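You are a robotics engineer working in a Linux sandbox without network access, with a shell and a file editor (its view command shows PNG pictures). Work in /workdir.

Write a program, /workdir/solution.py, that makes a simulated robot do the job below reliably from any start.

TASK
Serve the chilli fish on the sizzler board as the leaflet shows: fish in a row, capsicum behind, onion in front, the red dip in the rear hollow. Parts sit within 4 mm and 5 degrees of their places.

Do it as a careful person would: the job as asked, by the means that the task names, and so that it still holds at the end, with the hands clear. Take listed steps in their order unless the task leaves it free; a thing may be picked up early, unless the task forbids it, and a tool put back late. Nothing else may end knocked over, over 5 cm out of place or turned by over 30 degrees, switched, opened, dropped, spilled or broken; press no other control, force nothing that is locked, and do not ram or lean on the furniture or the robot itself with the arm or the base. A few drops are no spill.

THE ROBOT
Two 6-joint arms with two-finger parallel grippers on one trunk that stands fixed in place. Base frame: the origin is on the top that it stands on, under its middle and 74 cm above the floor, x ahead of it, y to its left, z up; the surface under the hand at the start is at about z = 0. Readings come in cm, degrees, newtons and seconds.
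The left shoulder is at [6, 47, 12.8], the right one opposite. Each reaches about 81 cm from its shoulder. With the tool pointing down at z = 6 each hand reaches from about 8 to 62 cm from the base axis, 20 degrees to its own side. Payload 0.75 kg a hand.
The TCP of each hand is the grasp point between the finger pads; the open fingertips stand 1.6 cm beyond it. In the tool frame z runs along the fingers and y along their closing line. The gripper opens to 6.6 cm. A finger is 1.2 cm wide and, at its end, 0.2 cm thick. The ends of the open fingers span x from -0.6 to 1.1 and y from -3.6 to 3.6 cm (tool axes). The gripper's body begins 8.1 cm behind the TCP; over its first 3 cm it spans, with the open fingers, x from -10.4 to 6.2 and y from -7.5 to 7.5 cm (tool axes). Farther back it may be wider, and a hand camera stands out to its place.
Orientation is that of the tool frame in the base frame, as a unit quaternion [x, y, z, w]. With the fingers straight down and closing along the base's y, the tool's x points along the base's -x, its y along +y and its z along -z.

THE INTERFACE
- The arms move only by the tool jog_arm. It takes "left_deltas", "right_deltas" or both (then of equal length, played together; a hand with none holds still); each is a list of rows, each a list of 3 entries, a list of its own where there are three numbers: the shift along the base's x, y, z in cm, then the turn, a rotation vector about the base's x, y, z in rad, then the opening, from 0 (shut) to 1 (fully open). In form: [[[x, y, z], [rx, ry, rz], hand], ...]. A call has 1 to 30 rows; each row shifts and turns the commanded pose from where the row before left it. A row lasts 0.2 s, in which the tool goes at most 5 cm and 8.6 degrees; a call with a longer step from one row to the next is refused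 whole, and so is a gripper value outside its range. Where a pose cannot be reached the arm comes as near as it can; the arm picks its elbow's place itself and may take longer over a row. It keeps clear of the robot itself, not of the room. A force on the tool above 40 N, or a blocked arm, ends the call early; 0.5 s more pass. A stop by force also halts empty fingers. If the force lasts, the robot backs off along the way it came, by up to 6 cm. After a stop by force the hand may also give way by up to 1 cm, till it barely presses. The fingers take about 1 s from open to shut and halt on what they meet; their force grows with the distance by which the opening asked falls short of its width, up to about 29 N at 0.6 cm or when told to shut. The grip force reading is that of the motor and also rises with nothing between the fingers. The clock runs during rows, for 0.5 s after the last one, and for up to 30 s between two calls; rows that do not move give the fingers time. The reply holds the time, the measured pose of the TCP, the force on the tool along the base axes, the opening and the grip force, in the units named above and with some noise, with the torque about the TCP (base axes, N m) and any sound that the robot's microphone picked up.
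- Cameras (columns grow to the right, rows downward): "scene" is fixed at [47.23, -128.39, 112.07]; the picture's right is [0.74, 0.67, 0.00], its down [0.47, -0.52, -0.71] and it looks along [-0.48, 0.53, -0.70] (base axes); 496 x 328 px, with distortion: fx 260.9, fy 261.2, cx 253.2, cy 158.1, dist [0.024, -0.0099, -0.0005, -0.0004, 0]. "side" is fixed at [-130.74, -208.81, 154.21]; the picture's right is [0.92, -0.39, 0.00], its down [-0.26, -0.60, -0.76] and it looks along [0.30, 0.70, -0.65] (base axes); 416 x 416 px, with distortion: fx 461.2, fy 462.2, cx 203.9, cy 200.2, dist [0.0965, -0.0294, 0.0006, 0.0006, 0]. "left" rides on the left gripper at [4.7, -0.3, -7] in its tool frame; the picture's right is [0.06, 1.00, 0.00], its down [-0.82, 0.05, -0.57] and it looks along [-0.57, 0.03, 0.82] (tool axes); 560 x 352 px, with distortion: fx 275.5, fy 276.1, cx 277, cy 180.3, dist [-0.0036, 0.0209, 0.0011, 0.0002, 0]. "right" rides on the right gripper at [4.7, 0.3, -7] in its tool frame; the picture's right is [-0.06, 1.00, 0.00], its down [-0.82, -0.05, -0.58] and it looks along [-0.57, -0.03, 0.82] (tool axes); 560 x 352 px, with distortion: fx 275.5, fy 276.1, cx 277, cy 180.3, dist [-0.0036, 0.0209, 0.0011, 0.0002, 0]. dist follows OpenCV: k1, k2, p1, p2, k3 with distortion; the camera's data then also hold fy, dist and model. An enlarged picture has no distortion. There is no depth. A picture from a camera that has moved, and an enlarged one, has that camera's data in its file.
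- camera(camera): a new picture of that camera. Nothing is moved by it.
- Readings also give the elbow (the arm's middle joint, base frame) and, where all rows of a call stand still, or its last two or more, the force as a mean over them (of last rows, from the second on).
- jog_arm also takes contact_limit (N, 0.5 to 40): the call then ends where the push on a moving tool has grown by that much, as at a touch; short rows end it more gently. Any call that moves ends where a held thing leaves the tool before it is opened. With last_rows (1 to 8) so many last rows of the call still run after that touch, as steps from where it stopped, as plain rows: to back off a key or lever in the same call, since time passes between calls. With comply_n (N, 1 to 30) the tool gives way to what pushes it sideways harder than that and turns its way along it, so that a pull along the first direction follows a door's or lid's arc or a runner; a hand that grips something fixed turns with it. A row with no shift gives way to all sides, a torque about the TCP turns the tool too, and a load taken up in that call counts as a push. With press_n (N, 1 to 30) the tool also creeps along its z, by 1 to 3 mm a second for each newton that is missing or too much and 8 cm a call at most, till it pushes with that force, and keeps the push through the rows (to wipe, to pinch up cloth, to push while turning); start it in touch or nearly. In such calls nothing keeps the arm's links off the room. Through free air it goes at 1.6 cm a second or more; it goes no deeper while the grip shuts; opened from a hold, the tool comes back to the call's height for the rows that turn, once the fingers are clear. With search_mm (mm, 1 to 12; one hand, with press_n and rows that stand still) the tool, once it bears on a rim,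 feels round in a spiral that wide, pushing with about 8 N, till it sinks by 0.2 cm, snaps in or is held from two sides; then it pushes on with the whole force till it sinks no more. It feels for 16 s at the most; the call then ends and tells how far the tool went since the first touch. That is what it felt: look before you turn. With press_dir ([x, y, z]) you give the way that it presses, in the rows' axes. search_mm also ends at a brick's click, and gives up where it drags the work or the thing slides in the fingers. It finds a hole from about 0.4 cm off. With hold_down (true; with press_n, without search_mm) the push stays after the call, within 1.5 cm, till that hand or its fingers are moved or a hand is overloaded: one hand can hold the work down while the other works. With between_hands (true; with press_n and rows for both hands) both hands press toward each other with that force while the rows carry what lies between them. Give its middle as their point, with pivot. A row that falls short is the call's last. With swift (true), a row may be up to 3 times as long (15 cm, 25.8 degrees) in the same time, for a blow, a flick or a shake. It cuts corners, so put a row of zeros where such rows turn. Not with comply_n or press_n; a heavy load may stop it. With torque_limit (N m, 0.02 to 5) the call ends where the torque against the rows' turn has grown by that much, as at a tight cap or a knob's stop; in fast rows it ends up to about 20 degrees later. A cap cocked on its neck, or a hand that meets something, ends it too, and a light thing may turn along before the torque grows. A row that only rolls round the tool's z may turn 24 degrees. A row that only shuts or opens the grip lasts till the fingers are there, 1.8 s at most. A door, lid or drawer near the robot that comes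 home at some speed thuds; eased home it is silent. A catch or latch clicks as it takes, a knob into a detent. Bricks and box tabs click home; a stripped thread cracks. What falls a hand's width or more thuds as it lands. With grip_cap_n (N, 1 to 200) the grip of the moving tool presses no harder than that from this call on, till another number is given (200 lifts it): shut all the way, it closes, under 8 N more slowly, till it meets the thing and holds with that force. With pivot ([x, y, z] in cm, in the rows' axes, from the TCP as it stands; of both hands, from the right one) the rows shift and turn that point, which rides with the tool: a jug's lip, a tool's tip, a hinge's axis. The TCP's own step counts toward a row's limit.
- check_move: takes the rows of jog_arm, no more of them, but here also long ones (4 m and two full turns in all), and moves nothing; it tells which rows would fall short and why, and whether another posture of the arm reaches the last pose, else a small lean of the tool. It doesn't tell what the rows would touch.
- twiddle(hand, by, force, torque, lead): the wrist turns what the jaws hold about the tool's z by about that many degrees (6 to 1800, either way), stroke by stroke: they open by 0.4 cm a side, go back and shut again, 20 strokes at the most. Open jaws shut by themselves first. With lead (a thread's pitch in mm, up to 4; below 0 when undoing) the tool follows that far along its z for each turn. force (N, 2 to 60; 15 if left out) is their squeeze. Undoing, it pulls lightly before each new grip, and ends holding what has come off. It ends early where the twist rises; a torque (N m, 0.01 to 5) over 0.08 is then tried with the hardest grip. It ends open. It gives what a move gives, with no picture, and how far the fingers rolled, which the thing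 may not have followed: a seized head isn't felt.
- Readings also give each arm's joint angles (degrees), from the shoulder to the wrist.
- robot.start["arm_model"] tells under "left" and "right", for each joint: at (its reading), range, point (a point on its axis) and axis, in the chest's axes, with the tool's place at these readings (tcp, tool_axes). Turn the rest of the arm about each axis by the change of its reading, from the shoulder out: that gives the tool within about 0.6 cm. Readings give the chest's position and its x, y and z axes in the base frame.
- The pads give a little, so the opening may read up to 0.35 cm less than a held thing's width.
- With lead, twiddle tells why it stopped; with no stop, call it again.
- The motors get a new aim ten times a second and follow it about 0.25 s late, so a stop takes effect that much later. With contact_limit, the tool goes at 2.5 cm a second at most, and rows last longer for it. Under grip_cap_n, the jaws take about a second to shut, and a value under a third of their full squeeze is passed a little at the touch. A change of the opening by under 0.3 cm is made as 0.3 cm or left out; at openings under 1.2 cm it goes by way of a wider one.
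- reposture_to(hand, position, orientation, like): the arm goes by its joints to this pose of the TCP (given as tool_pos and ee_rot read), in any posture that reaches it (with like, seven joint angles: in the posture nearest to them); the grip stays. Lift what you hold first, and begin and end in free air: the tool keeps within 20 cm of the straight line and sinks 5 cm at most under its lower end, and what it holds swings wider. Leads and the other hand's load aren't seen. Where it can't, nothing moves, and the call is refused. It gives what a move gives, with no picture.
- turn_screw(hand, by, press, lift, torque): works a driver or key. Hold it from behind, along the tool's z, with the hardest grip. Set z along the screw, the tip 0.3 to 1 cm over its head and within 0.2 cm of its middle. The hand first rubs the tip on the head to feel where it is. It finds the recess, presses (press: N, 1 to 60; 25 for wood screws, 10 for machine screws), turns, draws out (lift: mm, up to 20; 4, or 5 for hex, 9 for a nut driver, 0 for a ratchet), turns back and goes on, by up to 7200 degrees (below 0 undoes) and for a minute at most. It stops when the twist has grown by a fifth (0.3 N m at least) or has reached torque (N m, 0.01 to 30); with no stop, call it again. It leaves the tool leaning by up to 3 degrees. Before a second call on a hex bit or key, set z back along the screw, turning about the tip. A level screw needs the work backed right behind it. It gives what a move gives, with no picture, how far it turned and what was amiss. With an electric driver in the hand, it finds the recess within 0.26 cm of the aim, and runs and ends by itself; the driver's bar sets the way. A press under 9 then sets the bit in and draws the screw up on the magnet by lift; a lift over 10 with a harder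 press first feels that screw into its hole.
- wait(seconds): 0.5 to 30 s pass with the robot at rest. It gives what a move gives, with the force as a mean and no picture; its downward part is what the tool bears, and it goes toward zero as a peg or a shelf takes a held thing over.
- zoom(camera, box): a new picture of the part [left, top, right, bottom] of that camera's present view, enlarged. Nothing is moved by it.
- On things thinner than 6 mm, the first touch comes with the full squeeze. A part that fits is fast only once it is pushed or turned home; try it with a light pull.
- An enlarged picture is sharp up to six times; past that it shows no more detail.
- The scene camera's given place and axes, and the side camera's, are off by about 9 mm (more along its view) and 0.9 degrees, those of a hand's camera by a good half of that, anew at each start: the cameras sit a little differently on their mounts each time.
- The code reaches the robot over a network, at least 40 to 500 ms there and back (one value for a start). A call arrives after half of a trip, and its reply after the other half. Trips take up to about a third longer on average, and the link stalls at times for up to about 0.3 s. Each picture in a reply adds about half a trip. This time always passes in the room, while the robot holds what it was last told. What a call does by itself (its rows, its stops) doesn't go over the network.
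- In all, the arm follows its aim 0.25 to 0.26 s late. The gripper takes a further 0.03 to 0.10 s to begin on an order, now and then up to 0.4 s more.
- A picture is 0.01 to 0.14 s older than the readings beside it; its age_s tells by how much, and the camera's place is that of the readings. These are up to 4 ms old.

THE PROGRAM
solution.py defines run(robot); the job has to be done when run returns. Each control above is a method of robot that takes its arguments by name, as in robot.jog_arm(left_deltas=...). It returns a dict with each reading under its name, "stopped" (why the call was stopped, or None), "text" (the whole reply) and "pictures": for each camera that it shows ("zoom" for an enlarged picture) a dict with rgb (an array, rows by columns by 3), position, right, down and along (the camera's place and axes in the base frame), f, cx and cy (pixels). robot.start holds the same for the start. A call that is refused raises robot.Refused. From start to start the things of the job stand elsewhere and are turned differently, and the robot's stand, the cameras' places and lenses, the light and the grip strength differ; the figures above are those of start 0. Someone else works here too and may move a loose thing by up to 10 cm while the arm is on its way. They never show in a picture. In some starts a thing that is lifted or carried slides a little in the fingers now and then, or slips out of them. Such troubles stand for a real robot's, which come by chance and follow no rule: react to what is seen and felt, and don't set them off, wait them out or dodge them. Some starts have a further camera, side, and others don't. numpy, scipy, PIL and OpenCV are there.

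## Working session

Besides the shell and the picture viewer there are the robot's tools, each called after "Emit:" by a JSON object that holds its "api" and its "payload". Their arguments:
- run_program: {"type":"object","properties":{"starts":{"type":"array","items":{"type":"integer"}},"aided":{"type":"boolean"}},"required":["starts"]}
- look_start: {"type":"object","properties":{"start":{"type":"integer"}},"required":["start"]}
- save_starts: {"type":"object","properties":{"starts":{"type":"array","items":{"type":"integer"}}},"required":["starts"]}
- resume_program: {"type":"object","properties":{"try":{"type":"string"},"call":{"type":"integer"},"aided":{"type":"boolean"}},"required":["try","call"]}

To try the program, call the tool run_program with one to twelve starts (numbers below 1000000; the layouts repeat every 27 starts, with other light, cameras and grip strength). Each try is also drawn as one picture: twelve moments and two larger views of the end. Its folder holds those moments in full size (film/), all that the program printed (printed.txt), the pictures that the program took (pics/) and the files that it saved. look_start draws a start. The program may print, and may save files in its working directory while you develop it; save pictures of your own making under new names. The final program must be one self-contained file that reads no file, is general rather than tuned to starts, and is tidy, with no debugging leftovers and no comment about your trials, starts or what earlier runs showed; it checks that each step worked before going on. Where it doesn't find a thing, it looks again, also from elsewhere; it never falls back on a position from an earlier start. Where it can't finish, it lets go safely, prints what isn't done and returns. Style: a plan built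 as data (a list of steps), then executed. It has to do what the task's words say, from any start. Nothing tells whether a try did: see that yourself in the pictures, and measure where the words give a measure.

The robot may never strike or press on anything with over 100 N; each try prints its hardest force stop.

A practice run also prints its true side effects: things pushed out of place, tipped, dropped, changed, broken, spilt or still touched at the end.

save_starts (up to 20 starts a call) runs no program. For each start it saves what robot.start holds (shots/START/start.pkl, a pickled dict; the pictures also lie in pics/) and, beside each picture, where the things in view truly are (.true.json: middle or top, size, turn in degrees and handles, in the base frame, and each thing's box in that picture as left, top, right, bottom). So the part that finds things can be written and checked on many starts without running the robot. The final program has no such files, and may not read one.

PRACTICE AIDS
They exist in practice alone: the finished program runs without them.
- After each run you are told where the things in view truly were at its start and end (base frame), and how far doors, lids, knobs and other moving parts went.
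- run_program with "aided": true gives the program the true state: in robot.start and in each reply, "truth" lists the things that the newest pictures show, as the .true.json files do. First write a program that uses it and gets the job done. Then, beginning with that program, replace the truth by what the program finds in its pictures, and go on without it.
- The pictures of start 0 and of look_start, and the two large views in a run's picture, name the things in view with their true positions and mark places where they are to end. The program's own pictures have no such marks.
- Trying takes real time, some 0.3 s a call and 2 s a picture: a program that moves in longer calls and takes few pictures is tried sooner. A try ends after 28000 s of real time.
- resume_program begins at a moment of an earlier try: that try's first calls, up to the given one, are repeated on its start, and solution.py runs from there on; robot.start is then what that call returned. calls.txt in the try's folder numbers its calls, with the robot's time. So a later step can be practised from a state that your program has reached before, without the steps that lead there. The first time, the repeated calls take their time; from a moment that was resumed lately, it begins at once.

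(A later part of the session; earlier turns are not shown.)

Emit:
{"api": "run_program", "payload": {"starts": [1104,1105,1106,1107,1108,1109,1110,1111,1112,1113,1114,1115]}}

```text
start 1104: the program ran to its end; ended at 1544 s after 874 calls; force stops 0; side effects: none; picture: runs/032_start1104/film.png
truly, at the start (base frame, cm): wooden sizzler board middle [33.9, 12.9, 1.0], turned -92.0 degrees; black sizzler dish middle [37.5, 50.1, 1.4], turned 0.0 degrees; glazed chilli fish piece middle [27.0, -13.3, 1.6], turned -10.0 degrees; glazed chilli fish piece middle [27.2, -19.7, 1.6], turned 15.0 degrees; glazed chilli fish piece middle [27.0, -26.3, 1.6], turned -20.0 degrees; glazed chilli fish piece middle [33.9, -16.1, 1.6], turned -116.0 degrees; glazed chilli fish piece middle [32.7, -34.4, 1.2], turned -36.0 degrees; capsicum chunk middle [41.0, -13.0, 1.3], turned -75.0 degrees; capsicum chunk middle [41.0, -19.5, 1.3], turned -100.0 degrees; red onion chunk middle [47.5, -13.0, 1.3], turned -75.0 degrees; red onion chunk middle [47.5, -19.5, 1.3], turned -100.0 degrees; glass of chilli dip middle [47.3, 38.6, 2.1], turned -90.0 degrees; glass of soy dip middle [38.3, 38.6, 2.1], turned -90.0 degrees; lime half middle [29.0, 38.6, 1.5], turned -90.0 degrees; black handled serving spoon middle [42.0, -28.3, 1.1], turned -180.0 degrees; white food tray middle [37.5, -20.5, 0.7], turned -90.0 degrees
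truly, at the end (base frame, cm): wooden sizzler board middle [33.9, 12.8, 1.0], turned -92.0 degrees; black sizzler dish middle [36.7, 17.2, 2.4], turned -92.0 degrees; glazed chilli fish piece middle [36.9, 25.3, 3.1], turned -4.0 degrees; glazed chilli fish piece middle [36.5, 17.2, 3.1], turned -2.0 degrees; glazed chilli fish piece middle [36.4, 13.1, 3.1], turned -2.0 degrees; glazed chilli fish piece middle [36.7, 21.2, 3.1], turned -2.0 degrees; glazed chilli fish piece middle [36.5, 9.1, 3.1], turned -2.0 degrees; red onion chunk middle [32.3, 12.8, 2.8], turned -93.0 degrees; glass of chilli dip middle [40.3, -1.3, 3.1], turned -124.0 degrees; glass of soy dip middle [33.2, -1.1, 3.1], turned 69.0 degrees; lime half middle [26.4, -0.8, 2.5], turned -102.0 degrees; black handled serving spoon middle [26.4, 17.8, 2.1], turned -92.0 degrees; yellow napkin middle [36.1, -46.0, 0.6], its own corners [[28.7, -45.8, 0.1], [18.4, -55.4, 0.2], [37.1, -39.7, 0.2], [55.5, -39.3, 0.9]], 54% lying open; grey serving tray middle [37.5, 46.5, 0.7], turned -90.0 degrees; white food tray middle [37.5, -20.5, 0.7], turned -90.0 degrees

start 1105: the program ran to its end; ended at 1601 s after 895 calls; force stops 0; side effects: none; picture: runs/032_start1105/film.png
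truly, at the start (base frame, cm): wooden sizzler board middle [35.7, 17.0, 1.0], turned -88.0 degrees; black sizzler dish middle [37.3, 54.8, 1.4], turned 0.0 degrees; glazed chilli fish piece middle [27.0, -8.3, 1.6], turned -10.0 degrees; glazed chilli fish piece middle [27.2, -14.7, 1.6], turned 15.0 degrees; glazed chilli fish piece middle [27.4, -24.0, 1.6], turned -64.0 degrees; glazed chilli fish piece middle [39.9, -9.3, 1.6], turned 93.0 degrees; glazed chilli fish piece middle [34.5, -15.0, 1.6], turned -5.0 degrees; capsicum chunk middle [46.8, -7.5, 1.3], turned 38.0 degrees; red onion chunk middle [41.2, -16.3, 1.3], turned 51.0 degrees; red onion chunk middle [47.5, -14.5, 1.3], turned -100.0 degrees; glass of chilli dip middle [47.0, 43.3, 2.1], turned -90.0 degrees; glass of soy dip middle [38.0, 43.3, 2.1], turned -90.0 degrees; lime half middle [28.7, 43.4, 1.5], turned -90.0 degrees; black handled serving spoon middle [42.0, -23.3, 1.1], turned -180.0 degrees; white food tray middle [37.5, -15.5, 0.7], turned -90.0 degrees; yellow napkin middle [36.1, -41.0, 0.6], its own corners [[28.7, -40.8, 0.1], [18.4, -50.4, 0.2], [37.1, -34.7, 0.2], [55.5, -34.3, 0.9]], 54% lying open
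truly, at the end (base frame, cm): wooden sizzler board middle [35.6, 17.0, 1.0], turned -88.0 degrees; black sizzler dish middle [37.9, 21.6, 2.4], turned -89.0 degrees; glazed chilli fish piece middle [37.8, 29.7, 3.1], turned 0.0 degrees; glazed chilli fish piece middle [38.0, 25.7, 3.1], turned 1.0 degrees; glazed chilli fish piece middle [38.1, 13.4, 3.1], turned 1.0 degrees; glazed chilli fish piece middle [38.0, 17.5, 3.1], turned 1.0 degrees; glazed chilli fish piece middle [38.0, 21.5, 3.1], turned 0.0 degrees; capsicum chunk middle [41.9, 26.2, 2.8], turned -88.0 degrees; capsicum chunk middle [42.2, 17.2, 2.8], turned -89.0 degrees; red onion chunk middle [34.0, 17.0, 2.8], turned -89.0 degrees; red onion chunk middle [33.9, 25.9, 2.8], turned -89.0 degrees; glass of chilli dip middle [42.8, 3.3, 3.1], turned 95.0 degrees; glass of soy dip middle [35.7, 3.1, 3.1], turned 70.0 degrees; lime half middle [28.9, 2.9, 2.5], turned -130.0 degrees; black handled serving spoon middle [27.6, 21.4, 2.1], turned -88.0 degrees; yellow napkin middle [36.1, -41.0, 0.6], its own corners [[28.7, -40.8, 0.1], [18.4, -50.4, 0.2], [37.1, -34.7, 0.2], [55.5, -34.3, 0.9]], 54% lying open

start 1106: the program ran to its end; ended at 1852 s after 956 calls; force stops 0; side effects: none; picture: runs/032_start1106/film.png
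truly, at the start (base frame, cm): wooden sizzler board middle [36.2, 13.8, 1.0], turned -88.0 degrees; black sizzler dish middle [37.6, 52.1, 1.4], turned -4.0 degrees; glazed chilli fish piece middle [27.1, -16.9, 1.6], turned -4.0 degrees; glazed chilli fish piece middle [28.0, -23.3, 1.6], turned 21.0 degrees; glazed chilli fish piece middle [29.4, -31.2, 1.6], turned -97.0 degrees; glazed chilli fish piece middle [33.6, -14.9, 1.6], turned -106.0 degrees; glazed chilli fish piece middle [35.3, -22.8, 1.6], turned 1.0 degrees; capsicum chunk middle [41.0, -15.1, 1.3], turned -69.0 degrees; capsicum chunk middle [41.7, -21.6, 1.3], turned -94.0 degrees; red onion chunk middle [47.4, -14.4, 1.3], turned -69.0 degrees; red onion chunk middle [48.1, -20.9, 1.3], turned -94.0 degrees; glass of chilli dip middle [46.5, 39.9, 2.1], turned -94.0 degrees; glass of soy dip middle [37.5, 40.5, 2.1], turned -94.0 degrees; lime half middle [28.3, 41.3, 1.5], turned -94.0 degrees; black handled serving spoon middle [44.6, -33.4, 1.3], turned 161.0 degrees; white food tray middle [38.3, -23.0, 0.7], turned -84.0 degrees
truly, at the end (base frame, cm): wooden sizzler board middle [36.7, 13.6, 1.0], turned -89.0 degrees; black sizzler dish middle [39.3, 18.3, 2.4], turned -89.0 degrees; glazed chilli fish piece middle [39.1, 26.5, 3.1], turned 0.0 degrees; glazed chilli fish piece middle [39.3, 14.2, 3.1], turned 0.0 degrees; glazed chilli fish piece middle [39.5, 10.0, 3.1], turned 0.0 degrees; glazed chilli fish piece middle [39.2, 22.3, 3.1], turned 0.0 degrees; glazed chilli fish piece middle [39.2, 18.3, 3.1], turned 0.0 degrees; red onion chunk middle [35.2, 13.7, 2.8], turned -90.0 degrees; glass of chilli dip middle [43.7, -0.2, 3.1], turned -141.0 degrees; glass of soy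 dip middle [36.5, -0.2, 3.1], turned -22.0 degrees; lime half middle [29.8, -0.3, 2.5], turned 78.0 degrees; black handled serving spoon middle [28.8, 18.3, 2.1], turned -89.0 degrees; yellow napkin middle [36.1, -46.0, 0.6], its own corners [[28.7, -45.8, 0.1], [18.4, -55.4, 0.2], [37.1, -39.7, 0.2], [55.5, -39.3, 0.9]], 54% lying open; grey serving tray middle [37.3, 48.5, 0.7], turned -94.0 degrees; white food tray middle [38.3, -23.0, 0.7], turned -84.0 degrees

start 1107: the program ran to its end; ended at 2142 s after 934 calls; force stops 0; side effects: none; picture: runs/032_start1107/film.png
truly, at the start (base frame, cm): wooden sizzler board middle [36.5, 14.7, 1.0], turned -90.0 degrees; black sizzler dish middle [37.8, 53.8, 1.4], turned 4.0 degrees; glazed chilli fish piece middle [28.7, -31.3, 1.6], turned 150.0 degrees; glazed chilli fish piece middle [34.0, -15.4, 1.6], turned 12.0 degrees; glazed chilli fish piece middle [34.4, -21.9, 1.6], turned -3.0 degrees; capsicum chunk middle [42.0, -12.5, 1.3], turned 125.0 degrees; capsicum chunk middle [41.8, -24.8, 1.3], turned -178.0 degrees; red onion chunk middle [47.1, -14.3, 1.3], turned -73.0 degrees; glass of chilli dip middle [48.3, 43.0, 2.1], turned -86.0 degrees; glass of soy dip middle [39.3, 42.4, 2.1], turned -86.0 degrees; lime half middle [30.0, 41.8, 1.5], turned -86.0 degrees; black handled serving spoon middle [42.3, -29.8, 1.1], turned -178.0 degrees; white food tray middle [37.5, -22.2, 0.7], turned -88.0 degrees; sizzler leaflet middle [61.3, 13.5, 13.3], turned -94.0 degrees; yellow napkin middle [36.1, -46.0, 0.6], its own corners [[28.7, -45.8, 0.1], [18.4, -55.4, 0.2], [37.1, -39.7, 0.2], [55.5, -39.3, 0.9]], 54% lying open; grey serving tray middle [38.0, 50.2, 0.7],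 turned -86.0 degrees
truly, at the end (base frame, cm): wooden sizzler board middle [36.5, 14.7, 1.0], turned -90.0 degrees; black sizzler dish middle [39.0, 19.2, 2.4], turned -90.0 degrees; glazed chilli fish piece middle [39.2, 27.2, 3.1], turned -1.0 degrees; glazed chilli fish piece middle [39.2, 15.0, 3.1], turned -1.0 degrees; glazed chilli fish piece middle [39.1, 11.0, 3.1], turned 0.0 degrees; glazed chilli fish piece middle [39.0, 23.2, 3.1], turned 0.0 degrees; glazed chilli fish piece middle [39.1, 19.3, 3.1], turned -1.0 degrees; red onion chunk middle [35.0, 14.7, 2.8], turned -89.0 degrees; glass of chilli dip middle [43.4, 0.8, 3.1], turned 64.0 degrees; glass of soy dip middle [36.2, 0.9, 3.1], turned 71.0 degrees; lime half middle [29.4, 0.9, 2.5], turned -70.0 degrees; black handled serving spoon middle [28.8, 19.6, 2.1], turned -90.0 degrees; yellow napkin middle [36.1, -46.0, 0.6], its own corners [[28.7, -45.8, 0.1], [18.4, -55.4, 0.2], [37.1, -39.7, 0.2], [55.5, -39.3, 0.9]], 54% lying open; grey serving tray middle [38.0, 50.2, 0.7], turned -86.0 degrees; white food tray middle [37.5, -22.2, 0.7], turned -88.0 degrees

start 1108: the program ran to its end; ended at 1319 s after 783 calls; force stops 0; side effects: none; picture: runs/032_start1108/film.png
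truly, at the start (base frame, cm): wooden sizzler board middle [33.7, 3.3, 1.0], turned -92.0 degrees; black sizzler dish middle [38.5, 41.8, 1.4], turned 0.0 degrees; glazed chilli fish piece middle [28.0, -24.4, 1.6], turned -10.0 degrees; glazed chilli fish piece middle [28.2, -30.8, 1.6], turned 15.0 degrees; glazed chilli fish piece middle [28.0, -37.4, 1.6], turned -20.0 degrees; glazed chilli fish piece middle [35.3, -24.6, 1.6], turned 10.0 degrees; glazed chilli fish piece middle [35.5, -31.1, 1.6], turned -5.0 degrees; capsicum chunk middle [43.3, -34.2, 1.3], turned 178.0 degrees; capsicum chunk middle [49.3, -33.6, 1.3], turned 43.0 degrees; red onion chunk middle [49.8, -22.0, 1.3], turned -57.0 degrees; red onion chunk middle [47.1, -28.7, 1.3], turned -179.0 degrees; glass of chilli dip middle [48.3, 30.3, 2.1], turned -90.0 degrees; glass of soy dip middle [39.3, 30.3, 2.1], turned -90.0 degrees; lime half middle [30.0, 30.3, 1.5], turned -90.0 degrees; black handled serving spoon middle [43.1, -39.4, 1.1], turned -180.0 degrees; sizzler leaflet middle [63.5, 3.0, 13.3], turned -90.0 degrees
truly, at the end (base frame, cm): wooden sizzler board middle [33.7, 3.3, 1.0], turned -92.0 degrees; black sizzler dish middle [36.4, 7.6, 2.4], turned -92.0 degrees; glazed chilli fish piece middle [36.4, 7.6, 3.1], turned -3.0 degrees; glazed chilli fish piece middle [36.2, 3.7, 3.1], turned -2.0 degrees; glazed chilli fish piece middle [36.0, -0.4, 3.1], turned -2.0 degrees; glazed chilli fish piece middle [36.7, 15.8, 3.1], turned -3.0 degrees; glazed chilli fish piece middle [36.4, 11.7, 3.1], turned -2.0 degrees; capsicum chunk middle [40.3, 3.1, 2.8], turned -93.0 degrees; red onion chunk middle [32.1, 3.4, 2.8], turned -91.0 degrees; glass of chilli dip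 middle [40.1, -10.6, 3.1], turned -177.0 degrees; glass of soy dip middle [33.1, -10.5, 3.1], turned -23.0 degrees; lime half middle [26.3, -10.3, 2.5], turned -26.0 degrees; black handled serving spoon middle [26.2, 8.2, 2.1], turned -93.0 degrees; grey serving tray middle [38.5, 38.2, 0.7], turned -90.0 degrees; white food tray middle [38.5, -31.6, 0.7], turned -90.0 degrees; yellow napkin middle [36.1, -56.0, 0.6], its own corners [[28.6, -55.8, 0.1], [18.4, -65.4, 0.2], [37.1, -49.8, 0.2], [55.5, -49.3, 0.9]], 54% lying open

start 1109: the program ran to its end; ended at 1696 s after 826 calls; force stops 0; side effects: none; picture: runs/032_start1109/film.png
truly, at the start (base frame, cm): wooden sizzler board middle [35.5, 7.4, 1.0], turned -93.0 degrees; black sizzler dish middle [39.2, 48.6, 1.4], turned -3.0 degrees; glazed chilli fish piece middle [27.9, -22.9, 1.6], turned -8.0 degrees; glazed chilli fish piece middle [28.3, -29.3, 1.6], turned 17.0 degrees; glazed chilli fish piece middle [28.3, -35.9, 1.6], turned -18.0 degrees; glazed chilli fish piece middle [35.2, -22.9, 1.6], turned 12.0 degrees; glazed chilli fish piece middle [35.6, -29.4, 1.6], turned -3.0 degrees; capsicum chunk middle [41.9, -22.2, 1.3], turned -73.0 degrees; capsicum chunk middle [42.1, -28.7, 1.3], turned -98.0 degrees; red onion chunk middle [47.2, -25.6, 1.3], turned -106.0 degrees; red onion chunk middle [49.2, -30.6, 1.3], turned 2.0 degrees; glass of chilli dip middle [48.3, 36.6, 2.1], turned -93.0 degrees; glass of soy dip middle [39.3, 37.1, 2.1], turned -93.0 degrees; lime half middle [30.0, 37.6, 1.5], turned -93.0 degrees; black handled serving spoon middle [43.3, -37.5, 1.1], turned -178.0 degrees; white food tray middle [38.6, -29.8, 0.7], turned -88.0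 degrees
truly, at the end (base frame, cm): wooden sizzler board middle [35.6, 7.4, 1.0], turned -93.0 degrees; black sizzler dish middle [38.4, 11.7, 2.4], turned -94.0 degrees; glazed chilli fish piece middle [38.5, 15.9, 3.1], turned -4.0 degrees; glazed chilli fish piece middle [38.0, 7.7, 3.1], turned -6.0 degrees; glazed chilli fish piece middle [38.0, 3.6, 3.1], turned -4.0 degrees; glazed chilli fish piece middle [38.8, 19.9, 3.1], turned -3.0 degrees; glazed chilli fish piece middle [38.3, 11.8, 3.1], turned -3.0 degrees; capsicum chunk middle [42.7, 16.0, 2.8], turned -92.0 degrees; capsicum chunk middle [42.1, 7.0, 2.8], turned -94.0 degrees; red onion chunk middle [34.5, 16.4, 2.8], turned -94.0 degrees; red onion chunk middle [34.0, 7.4, 2.8], turned -94.0 degrees; glass of chilli dip middle [41.5, -6.8, 3.1], turned -158.0 degrees; glass of soy dip middle [34.4, -6.3, 3.1], turned 48.0 degrees; lime half middle [27.5, -6.1, 2.5], turned 51.0 degrees; black handled serving spoon middle [28.1, 12.6, 2.1], turned -93.0 degrees; grey serving tray middle [39.0, 45.0, 0.7], turned -93.0 degrees

start 1110: the program ran to its end; ended at 1876 s after 984 calls; force stops 0; side effects: none; picture: runs/032_start1110/film.png
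truly, at the start (base frame, cm): wooden sizzler board middle [36.2, 8.1, 1.0], turned -89.0 degrees; black sizzler dish middle [37.4, 48.6, 1.4], turned -4.0 degrees; glazed chilli fish piece middle [27.0, -18.3, 1.6], turned -10.0 degrees; glazed chilli fish piece middle [27.2, -24.7, 1.6], turned 15.0 degrees; glazed chilli fish piece middle [27.0, -31.3, 1.6], turned -20.0 degrees; glazed chilli fish piece middle [34.3, -16.8, 1.6], turned 33.0 degrees; glazed chilli fish piece middle [34.5, -25.0, 1.6], turned -5.0 degrees; capsicum chunk middle [41.0, -18.0, 1.3], turned -75.0 degrees; capsicum chunk middle [42.3, -27.2, 1.3], turned -147.0 degrees; red onion chunk middle [50.0, -17.6, 1.3], turned -81.0 degrees; red onion chunk middle [48.8, -25.0, 1.3], turned 90.0 degrees; glass of chilli dip middle [46.4, 36.5, 2.1], turned -94.0 degrees; glass of soy dip middle [37.4, 37.1, 2.1], turned -94.0 degrees; lime half middle [28.2, 37.7, 1.5], turned -94.0 degrees; black handled serving spoon middle [42.0, -33.3, 1.1], turned 180.0 degrees; white food tray middle [37.5, -25.5, 0.7], turned -90.0 degrees
truly, at the end (base frame, cm): wooden sizzler board middle [36.6, 7.9, 1.0], turned -90.0 degrees; black sizzler dish middle [39.2, 12.2, 2.4], turned -90.0 degrees; glazed chilli fish piece middle [39.1, 20.5, 3.1], turned 0.0 degrees; glazed chilli fish piece middle [39.2, 12.4, 3.1], turned 1.0 degrees; glazed chilli fish piece middle [39.3, 4.1, 3.1], turned 0.0 degrees; glazed chilli fish piece middle [39.2, 8.3, 3.1], turned -1.0 degrees; glazed chilli fish piece middle [39.0, 16.4, 3.1], turned 1.0 degrees; capsicum chunk middle [43.1, 7.9, 2.8], turned -91.0 degrees; red onion chunk middle [35.1, 7.9, 2.8], turned -90.0 degrees; glass of chilli dip middle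 [43.4, -5.8, 3.1], turned -160.0 degrees; glass of soy dip middle [36.4, -5.9, 3.1], turned -7.0 degrees; lime half middle [29.6, -6.1, 2.5], turned 41.0 degrees; black handled serving spoon middle [28.6, 12.7, 2.1], turned -89.0 degrees; grey serving tray middle [37.2, 45.0, 0.7], turned -94.0 degrees; yellow napkin middle [36.1, -51.0, 0.6], its own corners [[28.6, -50.8, 0.1], [18.4, -60.4, 0.2], [37.1, -44.8, 0.2], [55.5, -44.3, 0.9]], 54% lying open; white food tray middle [37.5, -25.5, 0.7], turned -90.0 degrees

start 1111: the program ran to its end; ended at 1684 s after 944 calls; force stops 0; side effects: none; picture: runs/032_start1111/film.png
truly, at the start (base frame, cm): wooden sizzler board middle [36.3, 2.2, 1.0], turned -87.0 degrees; black sizzler dish middle [36.7, 42.6, 1.4], turned -2.0 degrees; glazed chilli fish piece middle [40.9, -29.2, 1.6], turned -176.0 degrees; glazed chilli fish piece middle [27.8, -32.3, 1.6], turned 18.0 degrees; glazed chilli fish piece middle [29.2, -41.8, 1.6], turned 1.0 degrees; glazed chilli fish piece middle [34.3, -22.6, 1.6], turned -167.0 degrees; glazed chilli fish piece middle [26.8, -23.9, 1.6], turned 86.0 degrees; capsicum chunk middle [41.7, -23.4, 1.3], turned -171.0 degrees; capsicum chunk middle [41.9, -34.4, 1.3], turned 75.0 degrees; red onion chunk middle [47.7, -24.6, 1.3], turned -72.0 degrees; red onion chunk middle [47.0, -29.8, 1.3], turned 174.0 degrees; glass of chilli dip middle [46.0, 30.8, 2.1], turned -92.0 degrees; glass of soy dip middle [37.0, 31.1, 2.1], turned -92.0 degrees; lime half middle [27.7, 31.5, 1.5], turned -92.0 degrees; black handled serving spoon middle [43.0, -40.1, 1.1], turned -177.0 degrees; sizzler leaflet middle [63.8, 3.4, 13.3], turned -90.0 degrees
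truly, at the end (base frame, cm): wooden sizzler board middle [36.3, 2.2, 1.0], turned -87.0 degrees; black sizzler dish middle [38.7, 6.7, 2.4], turned -87.0 degrees; glazed chilli fish piece middle [38.4, 10.9, 3.1], turned 2.0 degrees; glazed chilli fish piece middle [39.3, -1.4, 3.1], turned 2.0 degrees; glazed chilli fish piece middle [38.6, 6.8, 3.1], turned 3.0 degrees; glazed chilli fish piece middle [38.2, 15.0, 3.1], turned 2.0 degrees; glazed chilli fish piece middle [38.8, 2.8, 3.1], turned 3.0 degrees; capsicum chunk middle [42.4, 11.7, 2.8], turned -88.0 degrees; capsicum chunk middle [43.0, 2.7, 2.8], turned -88.0 degrees; red onion chunk middle [34.4, 11.0, 2.8], turned -87.0 degrees; red onion chunk middle [34.9, 2.2, 2.8], turned -87.0 degrees; glass of chilli dip middle [43.9, -11.2, 3.1], turned -146.0 degrees; glass of soy dip middle [36.9, -11.6, 3.1], turned 58.0 degrees; lime half middle [30.0, -12.0, 2.5], turned 41.0 degrees; black handled serving spoon middle [28.4, 6.6, 2.1], turned -87.0 degrees; grey serving tray middle [36.5, 39.0, 0.7], turned -92.0 degrees

start 1112: the program ran to its end; ended at 1704 s after 897 calls; force stops 0; side effects: none; picture: runs/032_start1112/film.png
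truly, at the start (base frame, cm): wooden sizzler board middle [36.1, 8.1, 1.0], turned -87.0 degrees; black sizzler dish middle [38.2, 49.4, 1.4], turned -10.0 degrees; glazed chilli fish piece middle [28.4, -21.1, 1.6], turned -11.0 degrees; glazed chilli fish piece middle [28.5, -27.5, 1.6], turned 14.0 degrees; glazed chilli fish piece middle [35.7, -21.4, 1.6], turned 9.0 degrees; glazed chilli fish piece middle [35.8, -27.9, 1.6], turned -6.0 degrees; capsicum chunk middle [42.4, -21.0, 1.3], turned -76.0 degrees; capsicum chunk middle [42.3, -27.5, 1.3], turned -101.0 degrees; red onion chunk middle [48.9, -21.1, 1.3], turned -76.0 degrees; red onion chunk middle [48.8, -27.6, 1.3], turned -101.0 degrees; glass of chilli dip middle [45.9, 36.5, 2.1], turned -100.0 degrees; glass of soy dip middle [37.1, 38.0, 2.1], turned -100.0 degrees; lime half middle [27.9, 39.6, 1.5], turned -100.0 degrees; black handled serving spoon middle [43.2, -36.3, 1.1], turned 179.0 degrees; white food tray middle [38.8, -28.5, 0.7], turned -91.0 degrees; sizzler leaflet middle [63.5, 8.0, 13.3], turned -90.0 degrees
truly, at the end (base frame, cm): wooden sizzler board middle [36.2, 8.1, 1.0], turned -87.0 degrees; black sizzler dish middle [38.6, 12.6, 2.4], turned -87.0 degrees; glazed chilli fish piece middle [38.3, 16.7, 3.1], turned 3.0 degrees; glazed chilli fish piece middle [38.9, 8.7, 3.1], turned 2.0 degrees; glazed chilli fish piece middle [39.0, 4.6, 3.1], turned 2.0 degrees; glazed chilli fish piece middle [38.0, 20.7, 3.1], turned 3.0 degrees; glazed chilli fish piece middle [38.5, 12.6, 3.1], turned 3.0 degrees; capsicum chunk middle [42.3, 17.4, 2.8], turned -85.0 degrees; capsicum chunk middle [42.9, 8.5, 2.8], turned -87.0 degrees; red onion chunk middle [34.2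, 16.9, 2.8], turned -87.0 degrees; red onion chunk middle [34.8, 7.9, 2.8], turned -86.0 degrees; glass of chilli dip middle [43.8, -5.3, 3.1], turned 43.0 degrees; glass of soy dip middle [36.8, -5.7, 3.1], turned -14.0 degrees; lime half middle [29.9, -6.2, 2.5], turned 67.0 degrees; black handled serving spoon middle [28.1, 12.5, 2.1], turned -86.0 degrees; grey serving tray middle [37.6, 45.9, 0.7], turned -100.0 degrees

start 1113: the program ran to its end; ended at 1272 s after 727 calls; force stops 0; side effects: none; picture: runs/032_start1113/film.png
truly, at the start (base frame, cm): wooden sizzler board middle [31.6, -1.9, 1.0], turned -94.0 degrees; black sizzler dish middle [33.0, 36.9, 1.4], turned 1.0 degrees; glazed chilli fish piece middle [22.9, -30.6, 1.6], turned -9.0 degrees; glazed chilli fish piece middle [23.2, -37.0, 1.6], turned 16.0 degrees; glazed chilli fish piece middle [23.2, -43.6, 1.6], turned -19.0 degrees; glazed chilli fish piece middle [30.2, -30.6, 1.6], turned 11.0 degrees; glazed chilli fish piece middle [30.5, -37.1, 1.6], turned -4.0 degrees; capsicum chunk middle [36.9, -30.0, 1.3], turned -74.0 degrees; capsicum chunk middle [38.2, -36.5, 1.3], turned -168.0 degrees; red onion chunk middle [42.8, -29.3, 1.3], turned -122.0 degrees; red onion chunk middle [43.5, -36.3, 1.3], turned -99.0 degrees; glass of chilli dip middle [42.9, 25.5, 2.1], turned -89.0 degrees; glass of soy dip middle [33.9, 25.4, 2.1], turned -89.0 degrees; lime half middle [24.6, 25.3, 1.5], turned -89.0 degrees; black handled serving spoon middle [38.2, -45.3, 1.1], turned -179.0 degrees; grey serving tray middle [33.0, 33.3, 0.7], turned -89.0 degrees
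truly, at the end (base frame, cm): wooden sizzler board middle [31.6, -2.0, 1.0], turned -94.0 degrees; black sizzler dish middle [34.6, 2.3, 2.4], turned -93.0 degrees; glazed chilli fish piece middle [34.8, 6.4, 3.1], turned -5.0 degrees; glazed chilli fish piece middle [34.3, -1.7, 3.1], turned -5.0 degrees; glazed chilli fish piece middle [34.0, -5.8, 3.1], turned -5.0 degrees; glazed chilli fish piece middle [34.9, 10.5, 3.1], turned -4.0 degrees; glazed chilli fish piece middle [34.5, 2.3, 3.1], turned -5.0 degrees; capsicum chunk middle [38.9, 6.5, 2.8], turned -95.0 degrees; capsicum chunk middle [38.3, -2.5, 2.8], turned -95.0 degrees; red onion chunk middle [30.6, 7.1, 2.8], turned -95.0 degrees; red onion chunk middle [30.2, -1.7, 2.8], turned -95.0 degrees; glass of chilli dip middle [37.5, -16.1, 3.1], turned 171.0 degrees; glass of soy dip middle [30.3, -15.7, 3.1], turned -164.0 degrees; lime half middle [23.5, -15.2, 2.5], turned -168.0 degrees; black handled serving spoon middle [24.2, 3.3, 2.1], turned -95.0 degrees; white food tray middle [33.5, -37.6, 0.7], turned -89.0 degrees

start 1114: the program ran to its end; ended at 1397 s after 785 calls; force stops 0; side effects: none; picture: runs/032_start1114/film.png
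truly, at the start (base frame, cm): wooden sizzler board middle [35.9, -1.6, 1.0], turned -92.0 degrees; black sizzler dish middle [36.6, 36.8, 1.4], turned 1.0 degrees; glazed chilli fish piece middle [27.1, -26.0, 1.6], turned -50.0 degrees; glazed chilli fish piece middle [27.2, -34.7, 1.6], turned 15.0 degrees; glazed chilli fish piece middle [27.3, -44.6, 1.6], turned 166.0 degrees; glazed chilli fish piece middle [34.3, -28.5, 1.6], turned 10.0 degrees; glazed chilli fish piece middle [33.5, -37.6, 1.6], turned 83.0 degrees; capsicum chunk middle [40.7, -31.2, 1.3], turned 8.0 degrees; capsicum chunk middle [42.7, -49.1, 0.9], turned -116.0 degrees; red onion chunk middle [49.4, -31.1, 1.3], turned 59.0 degrees; red onion chunk middle [49.7, -38.2, 1.3], turned -15.0 degrees; glass of chilli dip middle [46.6, 25.5, 2.1], turned -89.0 degrees; glass of soy dip middle [37.6, 25.3, 2.1], turned -89.0 degrees; lime half middle [28.3, 25.1, 1.5], turned -89.0 degrees; black handled serving spoon middle [42.0, -43.3, 1.1], turned -180.0 degrees; white food tray middle [37.5, -35.5, 0.7], turned -90.0 degrees
truly, at the end (base frame, cm): wooden sizzler board middle [35.9, -1.6, 1.0], turned -92.0 degrees; black sizzler dish middle [38.7, 2.8, 2.4], turned -92.0 degrees; glazed chilli fish piece middle [38.4, -5.4, 3.1], turned -3.0 degrees; glazed chilli fish piece middle [38.7, 6.9, 3.1], turned -4.0 degrees; glazed chilli fish piece middle [38.6, -1.3, 3.1], turned -3.0 degrees; glazed chilli fish piece middle [38.9, 11.0, 3.1], turned -4.0 degrees; glazed chilli fish piece middle [38.7, 2.8, 3.1], turned -3.0 degrees; capsicum chunk middle [42.9, 7.2, 2.8], turned -92.0 degrees; capsicum chunk middle [42.5, -1.8, 2.8], turned -93.0 degrees; red onion chunk middle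 [34.8, 7.5, 2.8], turned -92.0 degrees; red onion chunk middle [34.3, -1.6, 2.8], turned -92.0 degrees; glass of chilli dip middle [42.2, -15.6, 3.1], turned 167.0 degrees; glass of soy dip middle [35.0, -15.3, 3.1], turned 148.0 degrees; lime half middle [28.3, -15.3, 2.5], turned -10.0 degrees; black handled serving spoon middle [28.2, 3.4, 2.1], turned -92.0 degrees; white food tray middle [37.5, -35.5, 0.7], turned -90.0 degrees

start 1115: the program ran to its end; ended at 1294 s after 770 calls; force stops 0; side effects: none; picture: runs/032_start1115/film.png
truly, at the start (base frame, cm): wooden sizzler board middle [30.1, -2.9, 1.0], turned -92.0 degrees; black sizzler dish middle [33.6, 38.7, 1.4], turned -10.0 degrees; glazed chilli fish piece middle [22.0, -28.3, 1.6], turned -10.0 degrees; glazed chilli fish piece middle [22.2, -34.7, 1.6], turned 15.0 degrees; glazed chilli fish piece middle [22.0, -41.3, 1.6], turned -20.0 degrees; glazed chilli fish piece middle [29.3, -28.5, 1.6], turned 10.0 degrees; glazed chilli fish piece middle [29.5, -35.0, 1.6], turned -5.0 degrees; capsicum chunk middle [42.9, -35.5, 1.3], turned 78.0 degrees; capsicum chunk middle [33.5, -49.2, 0.9], turned -109.0 degrees; red onion chunk middle [35.3, -25.4, 1.3], turned -151.0 degrees; red onion chunk middle [36.9, -35.2, 1.3], turned 178.0 degrees; glass of chilli dip middle [41.2, 25.6, 2.1], turned -100.0 degrees; glass of soy dip middle [32.4, 27.2, 2.1], turned -100.0 degrees; lime half middle [23.2, 28.9, 1.5], turned -100.0 degrees; black handled serving spoon middle [37.0, -43.3, 1.1], turned -180.0 degrees; white food tray middle [32.5, -35.5, 0.7], turned -90.0 degrees
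truly, at the end (base frame, cm): wooden sizzler board middle [30.1, -2.9, 1.0], turned -92.0 degrees; black sizzler dish middle [32.9, 1.7, 2.4], turned -91.0 degrees; glazed chilli fish piece middle [32.9, 1.4, 3.1], turned -2.0 degrees; glazed chilli fish piece middle [32.8, -2.5, 3.1], turned -3.0 degrees; glazed chilli fish piece middle [32.7, -6.7, 3.1], turned -3.0 degrees; glazed chilli fish piece middle [33.2, 9.7, 3.1], turned -3.0 degrees; glazed chilli fish piece middle [33.0, 5.6, 3.1], turned -2.0 degrees; capsicum chunk middle [37.1, 6.0, 2.8], turned -92.0 degrees; capsicum chunk middle [36.9, -3.1, 2.8], turned -92.0 degrees; red onion chunk middle [28.7, -2.8, 2.8], turned -92.0 degrees; red onion chunk middle [29.0, 6.2, 2.8], turned -92.0 degrees; glass of chilli dip middle [36.6, -17.0, 3.1], turned 85.0 degrees; glass of soy dip middle [29.5, -16.6, 3.1], turned 62.0 degrees; lime half middle [22.6, -16.4, 2.5], turned -14.0 degrees; black handled serving spoon middle [22.6, 2.0, 2.1], turned -92.0 degrees; white food tray middle [32.5, -35.5, 0.7], turned -90.0 degrees
```

```bash
cd /workdir && cp solution.py dev/final_032.py && cat > dev/t032.txt <<'EOF'
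1104|33.9 12.8 -92|di 36.7 17.2 2.4 -92;fi 36.9 25.3 3.1 -4;fi 36.5 17.2 3.1 -2;fi 36.4 13.1 3.1 -2;fi 36.7 21.2 3.1 -2;fi 36.5 9.1 3.1 -2;on 32.3 12.8 2.8 -93;ch 40.3 -1.3 3.1 0;so 33.2 -1.1 3.1 0;li 26.4 -0.8 2.5 0;sp 26.4 17.8 2.1 -92
1105|35.6 17.0 -88|di 37.9 21.6 2.4 -89;fi 37.8 29.7 3.1 0;fi 38.0 25.7 3.1 1;fi 38.1 13.4 3.1 1;fi 38.0 17.5 3.1 1;fi 38.0 21.5 3.1 0;ca 41.9 26.2 2.8 -88;ca 42.2 17.2 2.8 -89;on 34.0 17.0 2.8 -89;on 33.9 25.9 2.8 -89;ch 42.8 3.3 3.1 0;so 35.7 3.1 3.1 0;li 28.9 2.9 2.5 0;sp 27.6 21.4 2.1 -88
1106|36.7 13.6 -89|di 39.3 18.3 2.4 -89;fi 39.1 26.5 3.1 0;fi 39.3 14.2 3.1 0;fi 39.5 10.0 3.1 0;fi 39.2 22.3 3.1 0;fi 39.2 18.3 3.1 0;on 35.2 13.7 2.8 -90;ch 43.7 -0.2 3.1 0;so 36.5 -0.2 3.1 0;li 29.8 -0.3 2.5 0;sp 28.8 18.3 2.1 -89
1107|36.5 14.7 -90|di 39.0 19.2 2.4 -90;fi 39.2 27.2 3.1 -1;fi 39.2 15.0 3.1 -1;fi 39.1 11.0 3.1 0;fi 39.0 23.2 3.1 0;fi 39.1 19.3 3.1 -1;on 35.0 14.7 2.8 -89;ch 43.4 0.8 3.1 0;so 36.2 0.9 3.1 0;li 29.4 0.9 2.5 0;sp 28.8 19.6 2.1 -90
1108|33.7 3.3 -92|di 36.4 7.6 2.4 -92;fi 36.4 7.6 3.1 -3;fi 36.2 3.7 3.1 -2;fi 36.0 -0.4 3.1 -2;fi 36.7 15.8 3.1 -3;fi 36.4 11.7 3.1 -2;ca 40.3 3.1 2.8 -93;on 32.1 3.4 2.8 -91;ch 40.1 -10.6 3.1 0;so 33.1 -10.5 3.1 0;li 26.3 -10.3 2.5 0;sp 26.2 8.2 2.1 -93
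1109|35.6 7.4 -93|di 38.4 11.7 2.4 -94;fi 38.5 15.9 3.1 -4;fi 38.0 7.7 3.1 -6;fi 38.0 3.6 3.1 -4;fi 38.8 19.9 3.1 -3;fi 38.3 11.8 3.1 -3;ca 42.7 16.0 2.8 -92;ca 42.1 7.0 2.8 -94;on 34.5 16.4 2.8 -94;on 34.0 7.4 2.8 -94;ch 41.5 -6.8 3.1 0;so 34.4 -6.3 3.1 0;li 27.5 -6.1 2.5 0;sp 28.1 12.6 2.1 -93
1110|36.6 7.9 -90|di 39.2 12.2 2.4 -90;fi 39.1 20.5 3.1 0;fi 39.2 12.4 3.1 1;fi 39.3 4.1 3.1 0;fi 39.2 8.3 3.1 -1;fi 39.0 16.4 3.1 1;ca 43.1 7.9 2.8 -91;on 35.1 7.9 2.8 -90;ch 43.4 -5.8 3.1 0;so 36.4 -5.9 3.1 0;li 29.6 -6.1 2.5 0;sp 28.6 12.7 2.1 -89
1111|36.3 2.2 -87|di 38.7 6.7 2.4 -87;fi 38.4 10.9 3.1 2;fi 39.3 -1.4 3.1 2;fi 38.6 6.8 3.1 3;fi 38.2 15.0 3.1 2;fi 38.8 2.8 3.1 3;ca 42.4 11.7 2.8 -88;ca 43.0 2.7 2.8 -88;on 34.4 11.0 2.8 -87;on 34.9 2.2 2.8 -87;ch 43.9 -11.2 3.1 0;so 36.9 -11.6 3.1 0;li 30.0 -12.0 2.5 0;sp 28.4 6.6 2.1 -87
1112|36.2 8.1 -87|di 38.6 12.6 2.4 -87;fi 38.3 16.7 3.1 3;fi 38.9 8.7 3.1 2;fi 39.0 4.6 3.1 2;fi 38.0 20.7 3.1 3;fi 38.5 12.6 3.1 3;ca 42.3 17.4 2.8 -85;ca 42.9 8.5 2.8 -87;on 34.2 16.9 2.8 -87;on 34.8 7.9 2.8 -86;ch 43.8 -5.3 3.1 0;so 36.8 -5.7 3.1 0;li 29.9 -6.2 2.5 0;sp 28.1 12.5 2.1 -86
1113|31.6 -2.0 -94|di 34.6 2.3 2.4 -93;fi 34.8 6.4 3.1 -5;fi 34.3 -1.7 3.1 -5;fi 34.0 -5.8 3.1 -5;fi 34.9 10.5 3.1 -4;fi 34.5 2.3 3.1 -5;ca 38.9 6.5 2.8 -95;ca 38.3 -2.5 2.8 -95;on 30.6 7.1 2.8 -95;on 30.2 -1.7 2.8 -95;ch 37.5 -16.1 3.1 0;so 30.3 -15.7 3.1 0;li 23.5 -15.2 2.5 0;sp 24.2 3.3 2.1 -95
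1114|35.9 -1.6 -92|di 38.7 2.8 2.4 -92;fi 38.4 -5.4 3.1 -3;fi 38.7 6.9 3.1 -4;fi 38.6 -1.3 3.1 -3;fi 38.9 11.0 3.1 -4;fi 38.7 2.8 3.1 -3;ca 42.9 7.2 2.8 -92;ca 42.5 -1.8 2.8 -93;on 34.8 7.5 2.8 -92;on 34.3 -1.6 2.8 -92;ch 42.2 -15.6 3.1 0;so 35.0 -15.3 3.1 0;li 28.3 -15.3 2.5 0;sp 28.2 3.4 2.1 -92
1115|30.1 -2.9 -92|di 32.9 1.7 2.4 -91;fi 32.9 1.4 3.1 -2;fi 32.8 -2.5 3.1 -3;fi 32.7 -6.7 3.1 -3;fi 33.2 9.7 3.1 -3;fi 33.0 5.6 3.1 -2;ca 37.1 6.0 2.8 -92;ca 36.9 -3.1 2.8 -92;on 28.7 -2.8 2.8 -92;on 29.0 6.2 2.8 -92;ch 36.6 -17.0 3.1 0;so 29.5 -16.6 3.1 0;li 22.6 -16.4 2.5 0;sp 22.6 2.0 2.1 -92
EOF
python3 dev/chk.py < dev/t032.txt; wc -c runs/032_*/printed.txt; ls runs/032_start1107; head -c 1500 runs/032_start1107/calls.txt
```

```text
1104 n=11 worst 0.20 cm 2 deg dz 0.0 : di 0.05/0, fi 0.13/2, fi 0.20/0, fi 0.16/0, fi 0.17/0, fi 0.16/0, on 0.15/1, ch 0.11/0, so 0.12/0, li 0.06/0, sp 0.15/0
1105 n=14 worst 0.23 cm 2 deg dz 0.0 : di 0.14/1, fi 0.11/2, fi 0.17/1, fi 0.23/1, fi 0.18/1, fi 0.14/2, ca 0.09/1, ca 0.13/1, on 0.12/1, on 0.22/1, ch 0.17/0, so 0.21/0, li 0.20/0, sp 0.13/0
1106 n=11 worst 0.24 cm 1 deg dz 0.0 : di 0.17/0, fi 0.16/1, fi 0.15/1, fi 0.15/1, fi 0.10/1, fi 0.16/1, on 0.13/1, ch 0.13/0, so 0.24/0, li 0.14/0, sp 0.04/0
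1107 n=11 worst 0.28 cm 1 deg dz 0.0 : di 0.10/0, fi 0.28/1, fi 0.22/1, fi 0.10/0, fi 0.14/0, fi 0.14/1, on 0.10/1, ch 0.14/0, so 0.10/0, li 0.10/0, sp 0.14/0
1108 n=12 worst 0.23 cm 1 deg dz 0.0 : di 0.12/0, fi 0.12/1, fi 0.21/0, fi 0.23/0, fi 0.11/1, fi 0.22/0, ca 0.15/1, on 0.16/1, ch 0.15/0, so 0.08/0, li 0.09/0, sp 0.21/1
1109 n=14 worst 0.40 cm 3 deg dz 0.0 : di 0.07/1, fi 0.22/1, fi 0.22/3, fi 0.19/1, fi 0.17/1, fi 0.14/1, ca 0.14/2, ca 0.20/1, on 0.14/1, on 0.13/1, ch 0.18/0, so 0.29/0, li 0.40/0, sp 0.04/0
1110 n=12 worst 0.28 cm 1 deg dz 0.0 : di 0.20/0, fi 0.14/0, fi 0.20/1, fi 0.14/0, fi 0.20/1, fi 0.22/1, ca 0.28/1, on 0.20/0, ch 0.10/0, so 0.00/0, li 0.20/0, sp 0.20/1
1111 n=14 worst 0.33 cm 1 deg dz 0.0 : di 0.14/0, fi 0.14/1, fi 0.21/1, fi 0.14/0, fi 0.13/1, fi 0.23/0, ca 0.33/1, ca 0.28/1, on 0.13/0, on 0.22/0, ch 0.09/0, so 0.08/0, li 0.06/0, sp 0.14/0
1112 n=14 worst 0.26 cm 2 deg dz 0.0 : di 0.14/0, fi 0.13/0, fi 0.21/1, fi 0.19/1, fi 0.26/0, fi 0.14/0, ca 0.18/2, ca 0.18/0, on 0.11/0, on 0.16/1, ch 0.09/0, so 0.08/0, li 0.16/0, sp 0.06/1
1113 n=14 worst 0.29 cm 2 deg dz 0.0 : di 0.09/1, fi 0.02/2, fi 0.13/2, fi 0.19/2, fi 0.18/1, fi 0.10/2, ca 0.08/2, ca 0.18/2, on 0.17/2, on 0.29/2, ch 0.16/0, so 0.15/0, li 0.17/0, sp 0.06/1
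1114 n=14 worst 0.23 cm 2 deg dz 0.0 : di 0.05/0, fi 0.03/1, fi 0.14/2, fi 0.09/1, fi 0.09/2, fi 0.05/1, ca 0.07/0, ca 0.15/1, on 0.10/0, on 0.15/0, ch 0.03/0, so 0.23/0, li 0.20/0, sp 0.10/0
1115 n=14 worst 0.30 cm 2 deg dz 0.0 : di 0.20/1, fi 0.30/1, fi 0.13/2, fi 0.21/2, fi 0.25/2, fi 0.20/1, ca 0.14/1, ca 0.23/1, on 0.11/1, on 0.14/1, ch 0.20/0, so 0.12/0, li 0.05/0, sp 0.21/0
0 runs/032_start1104/printed.txt
0 runs/032_start1105/printed.txt
0 runs/032_start1106/printed.txt
0 runs/032_start1107/printed.txt
0 runs/032_start1108/printed.txt
0 runs/032_start1109/printed.txt
0 runs/032_start1110/printed.txt
0 runs/032_start1111/printed.txt
0 runs/032_start1112/printed.txt
0 runs/032_start1113/printed.txt
0 runs/032_start1114/printed.txt
0 runs/032_start1115/printed.txt
0 total
calls.txt
film
film.png
pics
printed.txt
solution.py
1 3.2 s jog_arm
2 5.2 s jog_arm
3 5.6 s camera
4 8.2 s jog_arm
5 8.7 s camera
6 11.5 s jog_arm
7 12.0 s camera
8 14.4 s jog_arm
9 14.8 s camera
10 17.9 s jog_arm
11 18.3 s camera
12 20.9 s jog_arm
13 21.4 s camera
14 23.8 s jog_arm
15 27.2 s jog_arm
16 27.6 s camera
17 30.2 s jog_arm
18 30.7 s camera
19 33.5 s jog_arm
20 34.0 s camera
21 36.4 s jog_arm
22 36.8 s camera
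23 39.6 s jog_arm
24 40.1 s camera
25 42.5 s jog_arm
26 43.0 s camera
27 49.2 s jog_arm
28 49.7 s camera
29 52.1 s jog_arm
30 52.5 s camera
31 54.8 s jog_arm
32 55.2 s camera
33 58.0 s jog_arm
34 58.5 s camera
35 61.7 s jog_arm
36 62.1 s camera
37 64.5 s jog_arm
38 65.0 s camera
39 68.6 s jog_arm
40 73.2 s jog_arm
41 73.7 s camera
42 76.1 s jog_arm
43 76.5 s camera
44 79.0 s jog_arm
45 79.4 s camera
46 82.4 s jog_arm
47 82.9 s camera
48 87.7 s jog_arm
49 88.2 s camera
50 91.2 s jog_arm
51 91.6 s camera
52 94.0 s jog_arm
53 94.5 s camera
54 109.7 s jog_arm
55 110.2 s camera
56 116.0 s jog_arm
57 116.4 s camera
58 118.9 s jog_arm
59 121.2 s jog_arm
60 121.7 s camera
61 124.3 s jog_arm
62 124.8 s camera
63 127.2 s jog_arm
64 129.2 s jog_arm
65 131.9 s jog_arm
66 132.4 s camera
67 134.7 s jog_arm
68 139.5 s jog_arm
69 139.9 s camera
70 142.2 s jog_arm
71 142.6 s camera
72 145.8 s jog_arm
73 147.8 s jog_arm
74 148.3 s camera
75 150.5 s jog_arm
76 152.5 s jog_arm
77 154.4 s jog_arm
78 157.8 s jog_arm
79 160.2 s jog_arm
80 162.6 s jog_arm
81 164.5 s jog_arm
82 166.3 s jog_arm
83 168.5 s jog_arm
84 169.9 s jog_arm
85 1
```

```bash
cd /workdir && cat > dev/peek.py <<'EOF'
import numpy as np
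def run(robot):
    r=robot.camera(camera='scene')
    b=[t for t in r['truth'] if 'board' in str(t.get('name',t))][0]
    print(b)
    m=np.array(b['middle'])
    p=np.array(r['left_tool_pos']);g=np.array([m[0]-7,m[1]+6,p[2]])
    n=int(np.linalg.norm(g-p)/3)+1
    robot.jog_arm(left_deltas=[[list((g-p)/n),[0,0,0],1.0]]*n)
    r=robot.camera(camera='left')
    for t in r['truth']: print(t.get('name'),t.get('middle'),{k:v for k,v in t.items() if 'turn' in k})
EOF
cp dev/peek.py solution.py; tail -3 runs/032_start1104/calls.txt; for s in 1104 1106 1107 1108 1109 1110; do tail -1 runs/032_start$s/calls.txt; done; ls shots/*/pics/*true.json | head -1 | xargs head -c 700
```

```text
872 1538.0 s jog_arm
873 1539.9 s jog_arm
874 1544.3 s jog_arm
874 1544.3 s jog_arm
956 1851.8 s jog_arm
934 2141.8 s jog_arm
783 1318.6 s jog_arm
826 1695.7 s jog_arm
984 1876.1 s jog_arm
{"time_s": 0.0, "things": [{"name": "wooden sizzler board", "centre": [36.5, 14.7, 1.0], "size": [36.6, 22.0, 2.0], "yaw": -90.0, "tilt": 0, "foot_top_z": [0.0, 2.0], "box": [50, -4, 512, 213]}, {"name": "black sizzler dish", "centre": [37.8, 53.8, 1.4], "size": [26.6, 14.5, 2.0], "yaw": 4.0, "tilt": 0, "foot_top_z": [0.4, 2.4], "box": [534, 155, 573, 226]}, {"name": "glazed chilli fish piece", "centre": [26.7, -15.5, 1.6], "size": [4.6, 3.1, 2.4], "yaw": -8.0, "tilt": 0, "foot_top_z": [0.4, 2.9]}, {"name": "glazed chilli fish piece", "centre": [27.1, -21.9, 1.6], "size": [4.6, 3.1, 2.4], "yaw": 17.0, "tilt": 0, "foot_top_z": [0.4, 2.9]}, {"name": "glazed chilli fish piece", "centre": [28.7,
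```

View /workdir/runs/032_start1109/film.png

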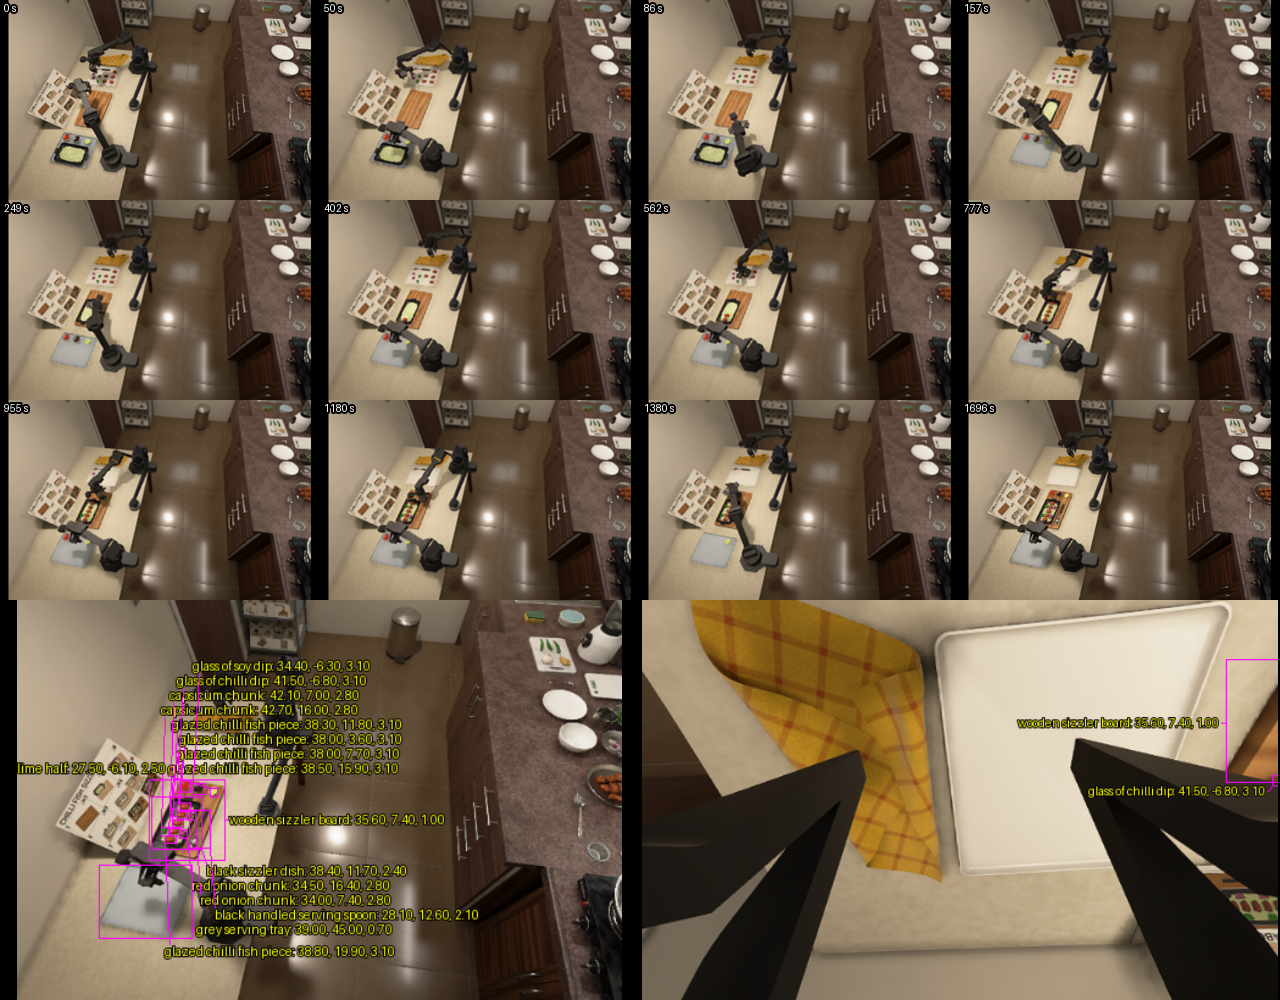

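```bash
cd /workdir && cat > dev/peek.py <<'EOF'
import numpy as np
def things(r):
    t=r['truth']
    return t['things'] if isinstance(t,dict) else t
def run(robot):
    r=robot.camera(camera='scene')
    b=[t for t in things(r) if 'board' in t['name']][0]
    m=np.array(b['centre'])
    p=np.array(r['left_tool_pos']);g=np.array([m[0]-2,m[1]+2,p[2]])
    n=int(np.linalg.norm(g-p)/3)+1
    robot.jog_arm(left_deltas=[[list((g-p)/n),[0,0,0],1.0]]*n)
    r=robot.camera(camera='left')
    N={'dish':'di','fish':'fi','capsicum':'ca','onion':'on','chilli dip':'ch','soy':'so','lime':'li','spoon':'sp'}
    out=['%s %s %s'%(v,' '.join(map(str,t['centre'])),t['yaw']) for t in things(r) for k,v in N.items() if k in t['name']]
    print('X|%s %s %s|'%(m[0],m[1],b['yaw'])+';'.join(out))
    print('tilts',[t.get('tilt') for t in things(r)])
EOF
cp dev/peek.py solution.py
```

```text
(no output)
```

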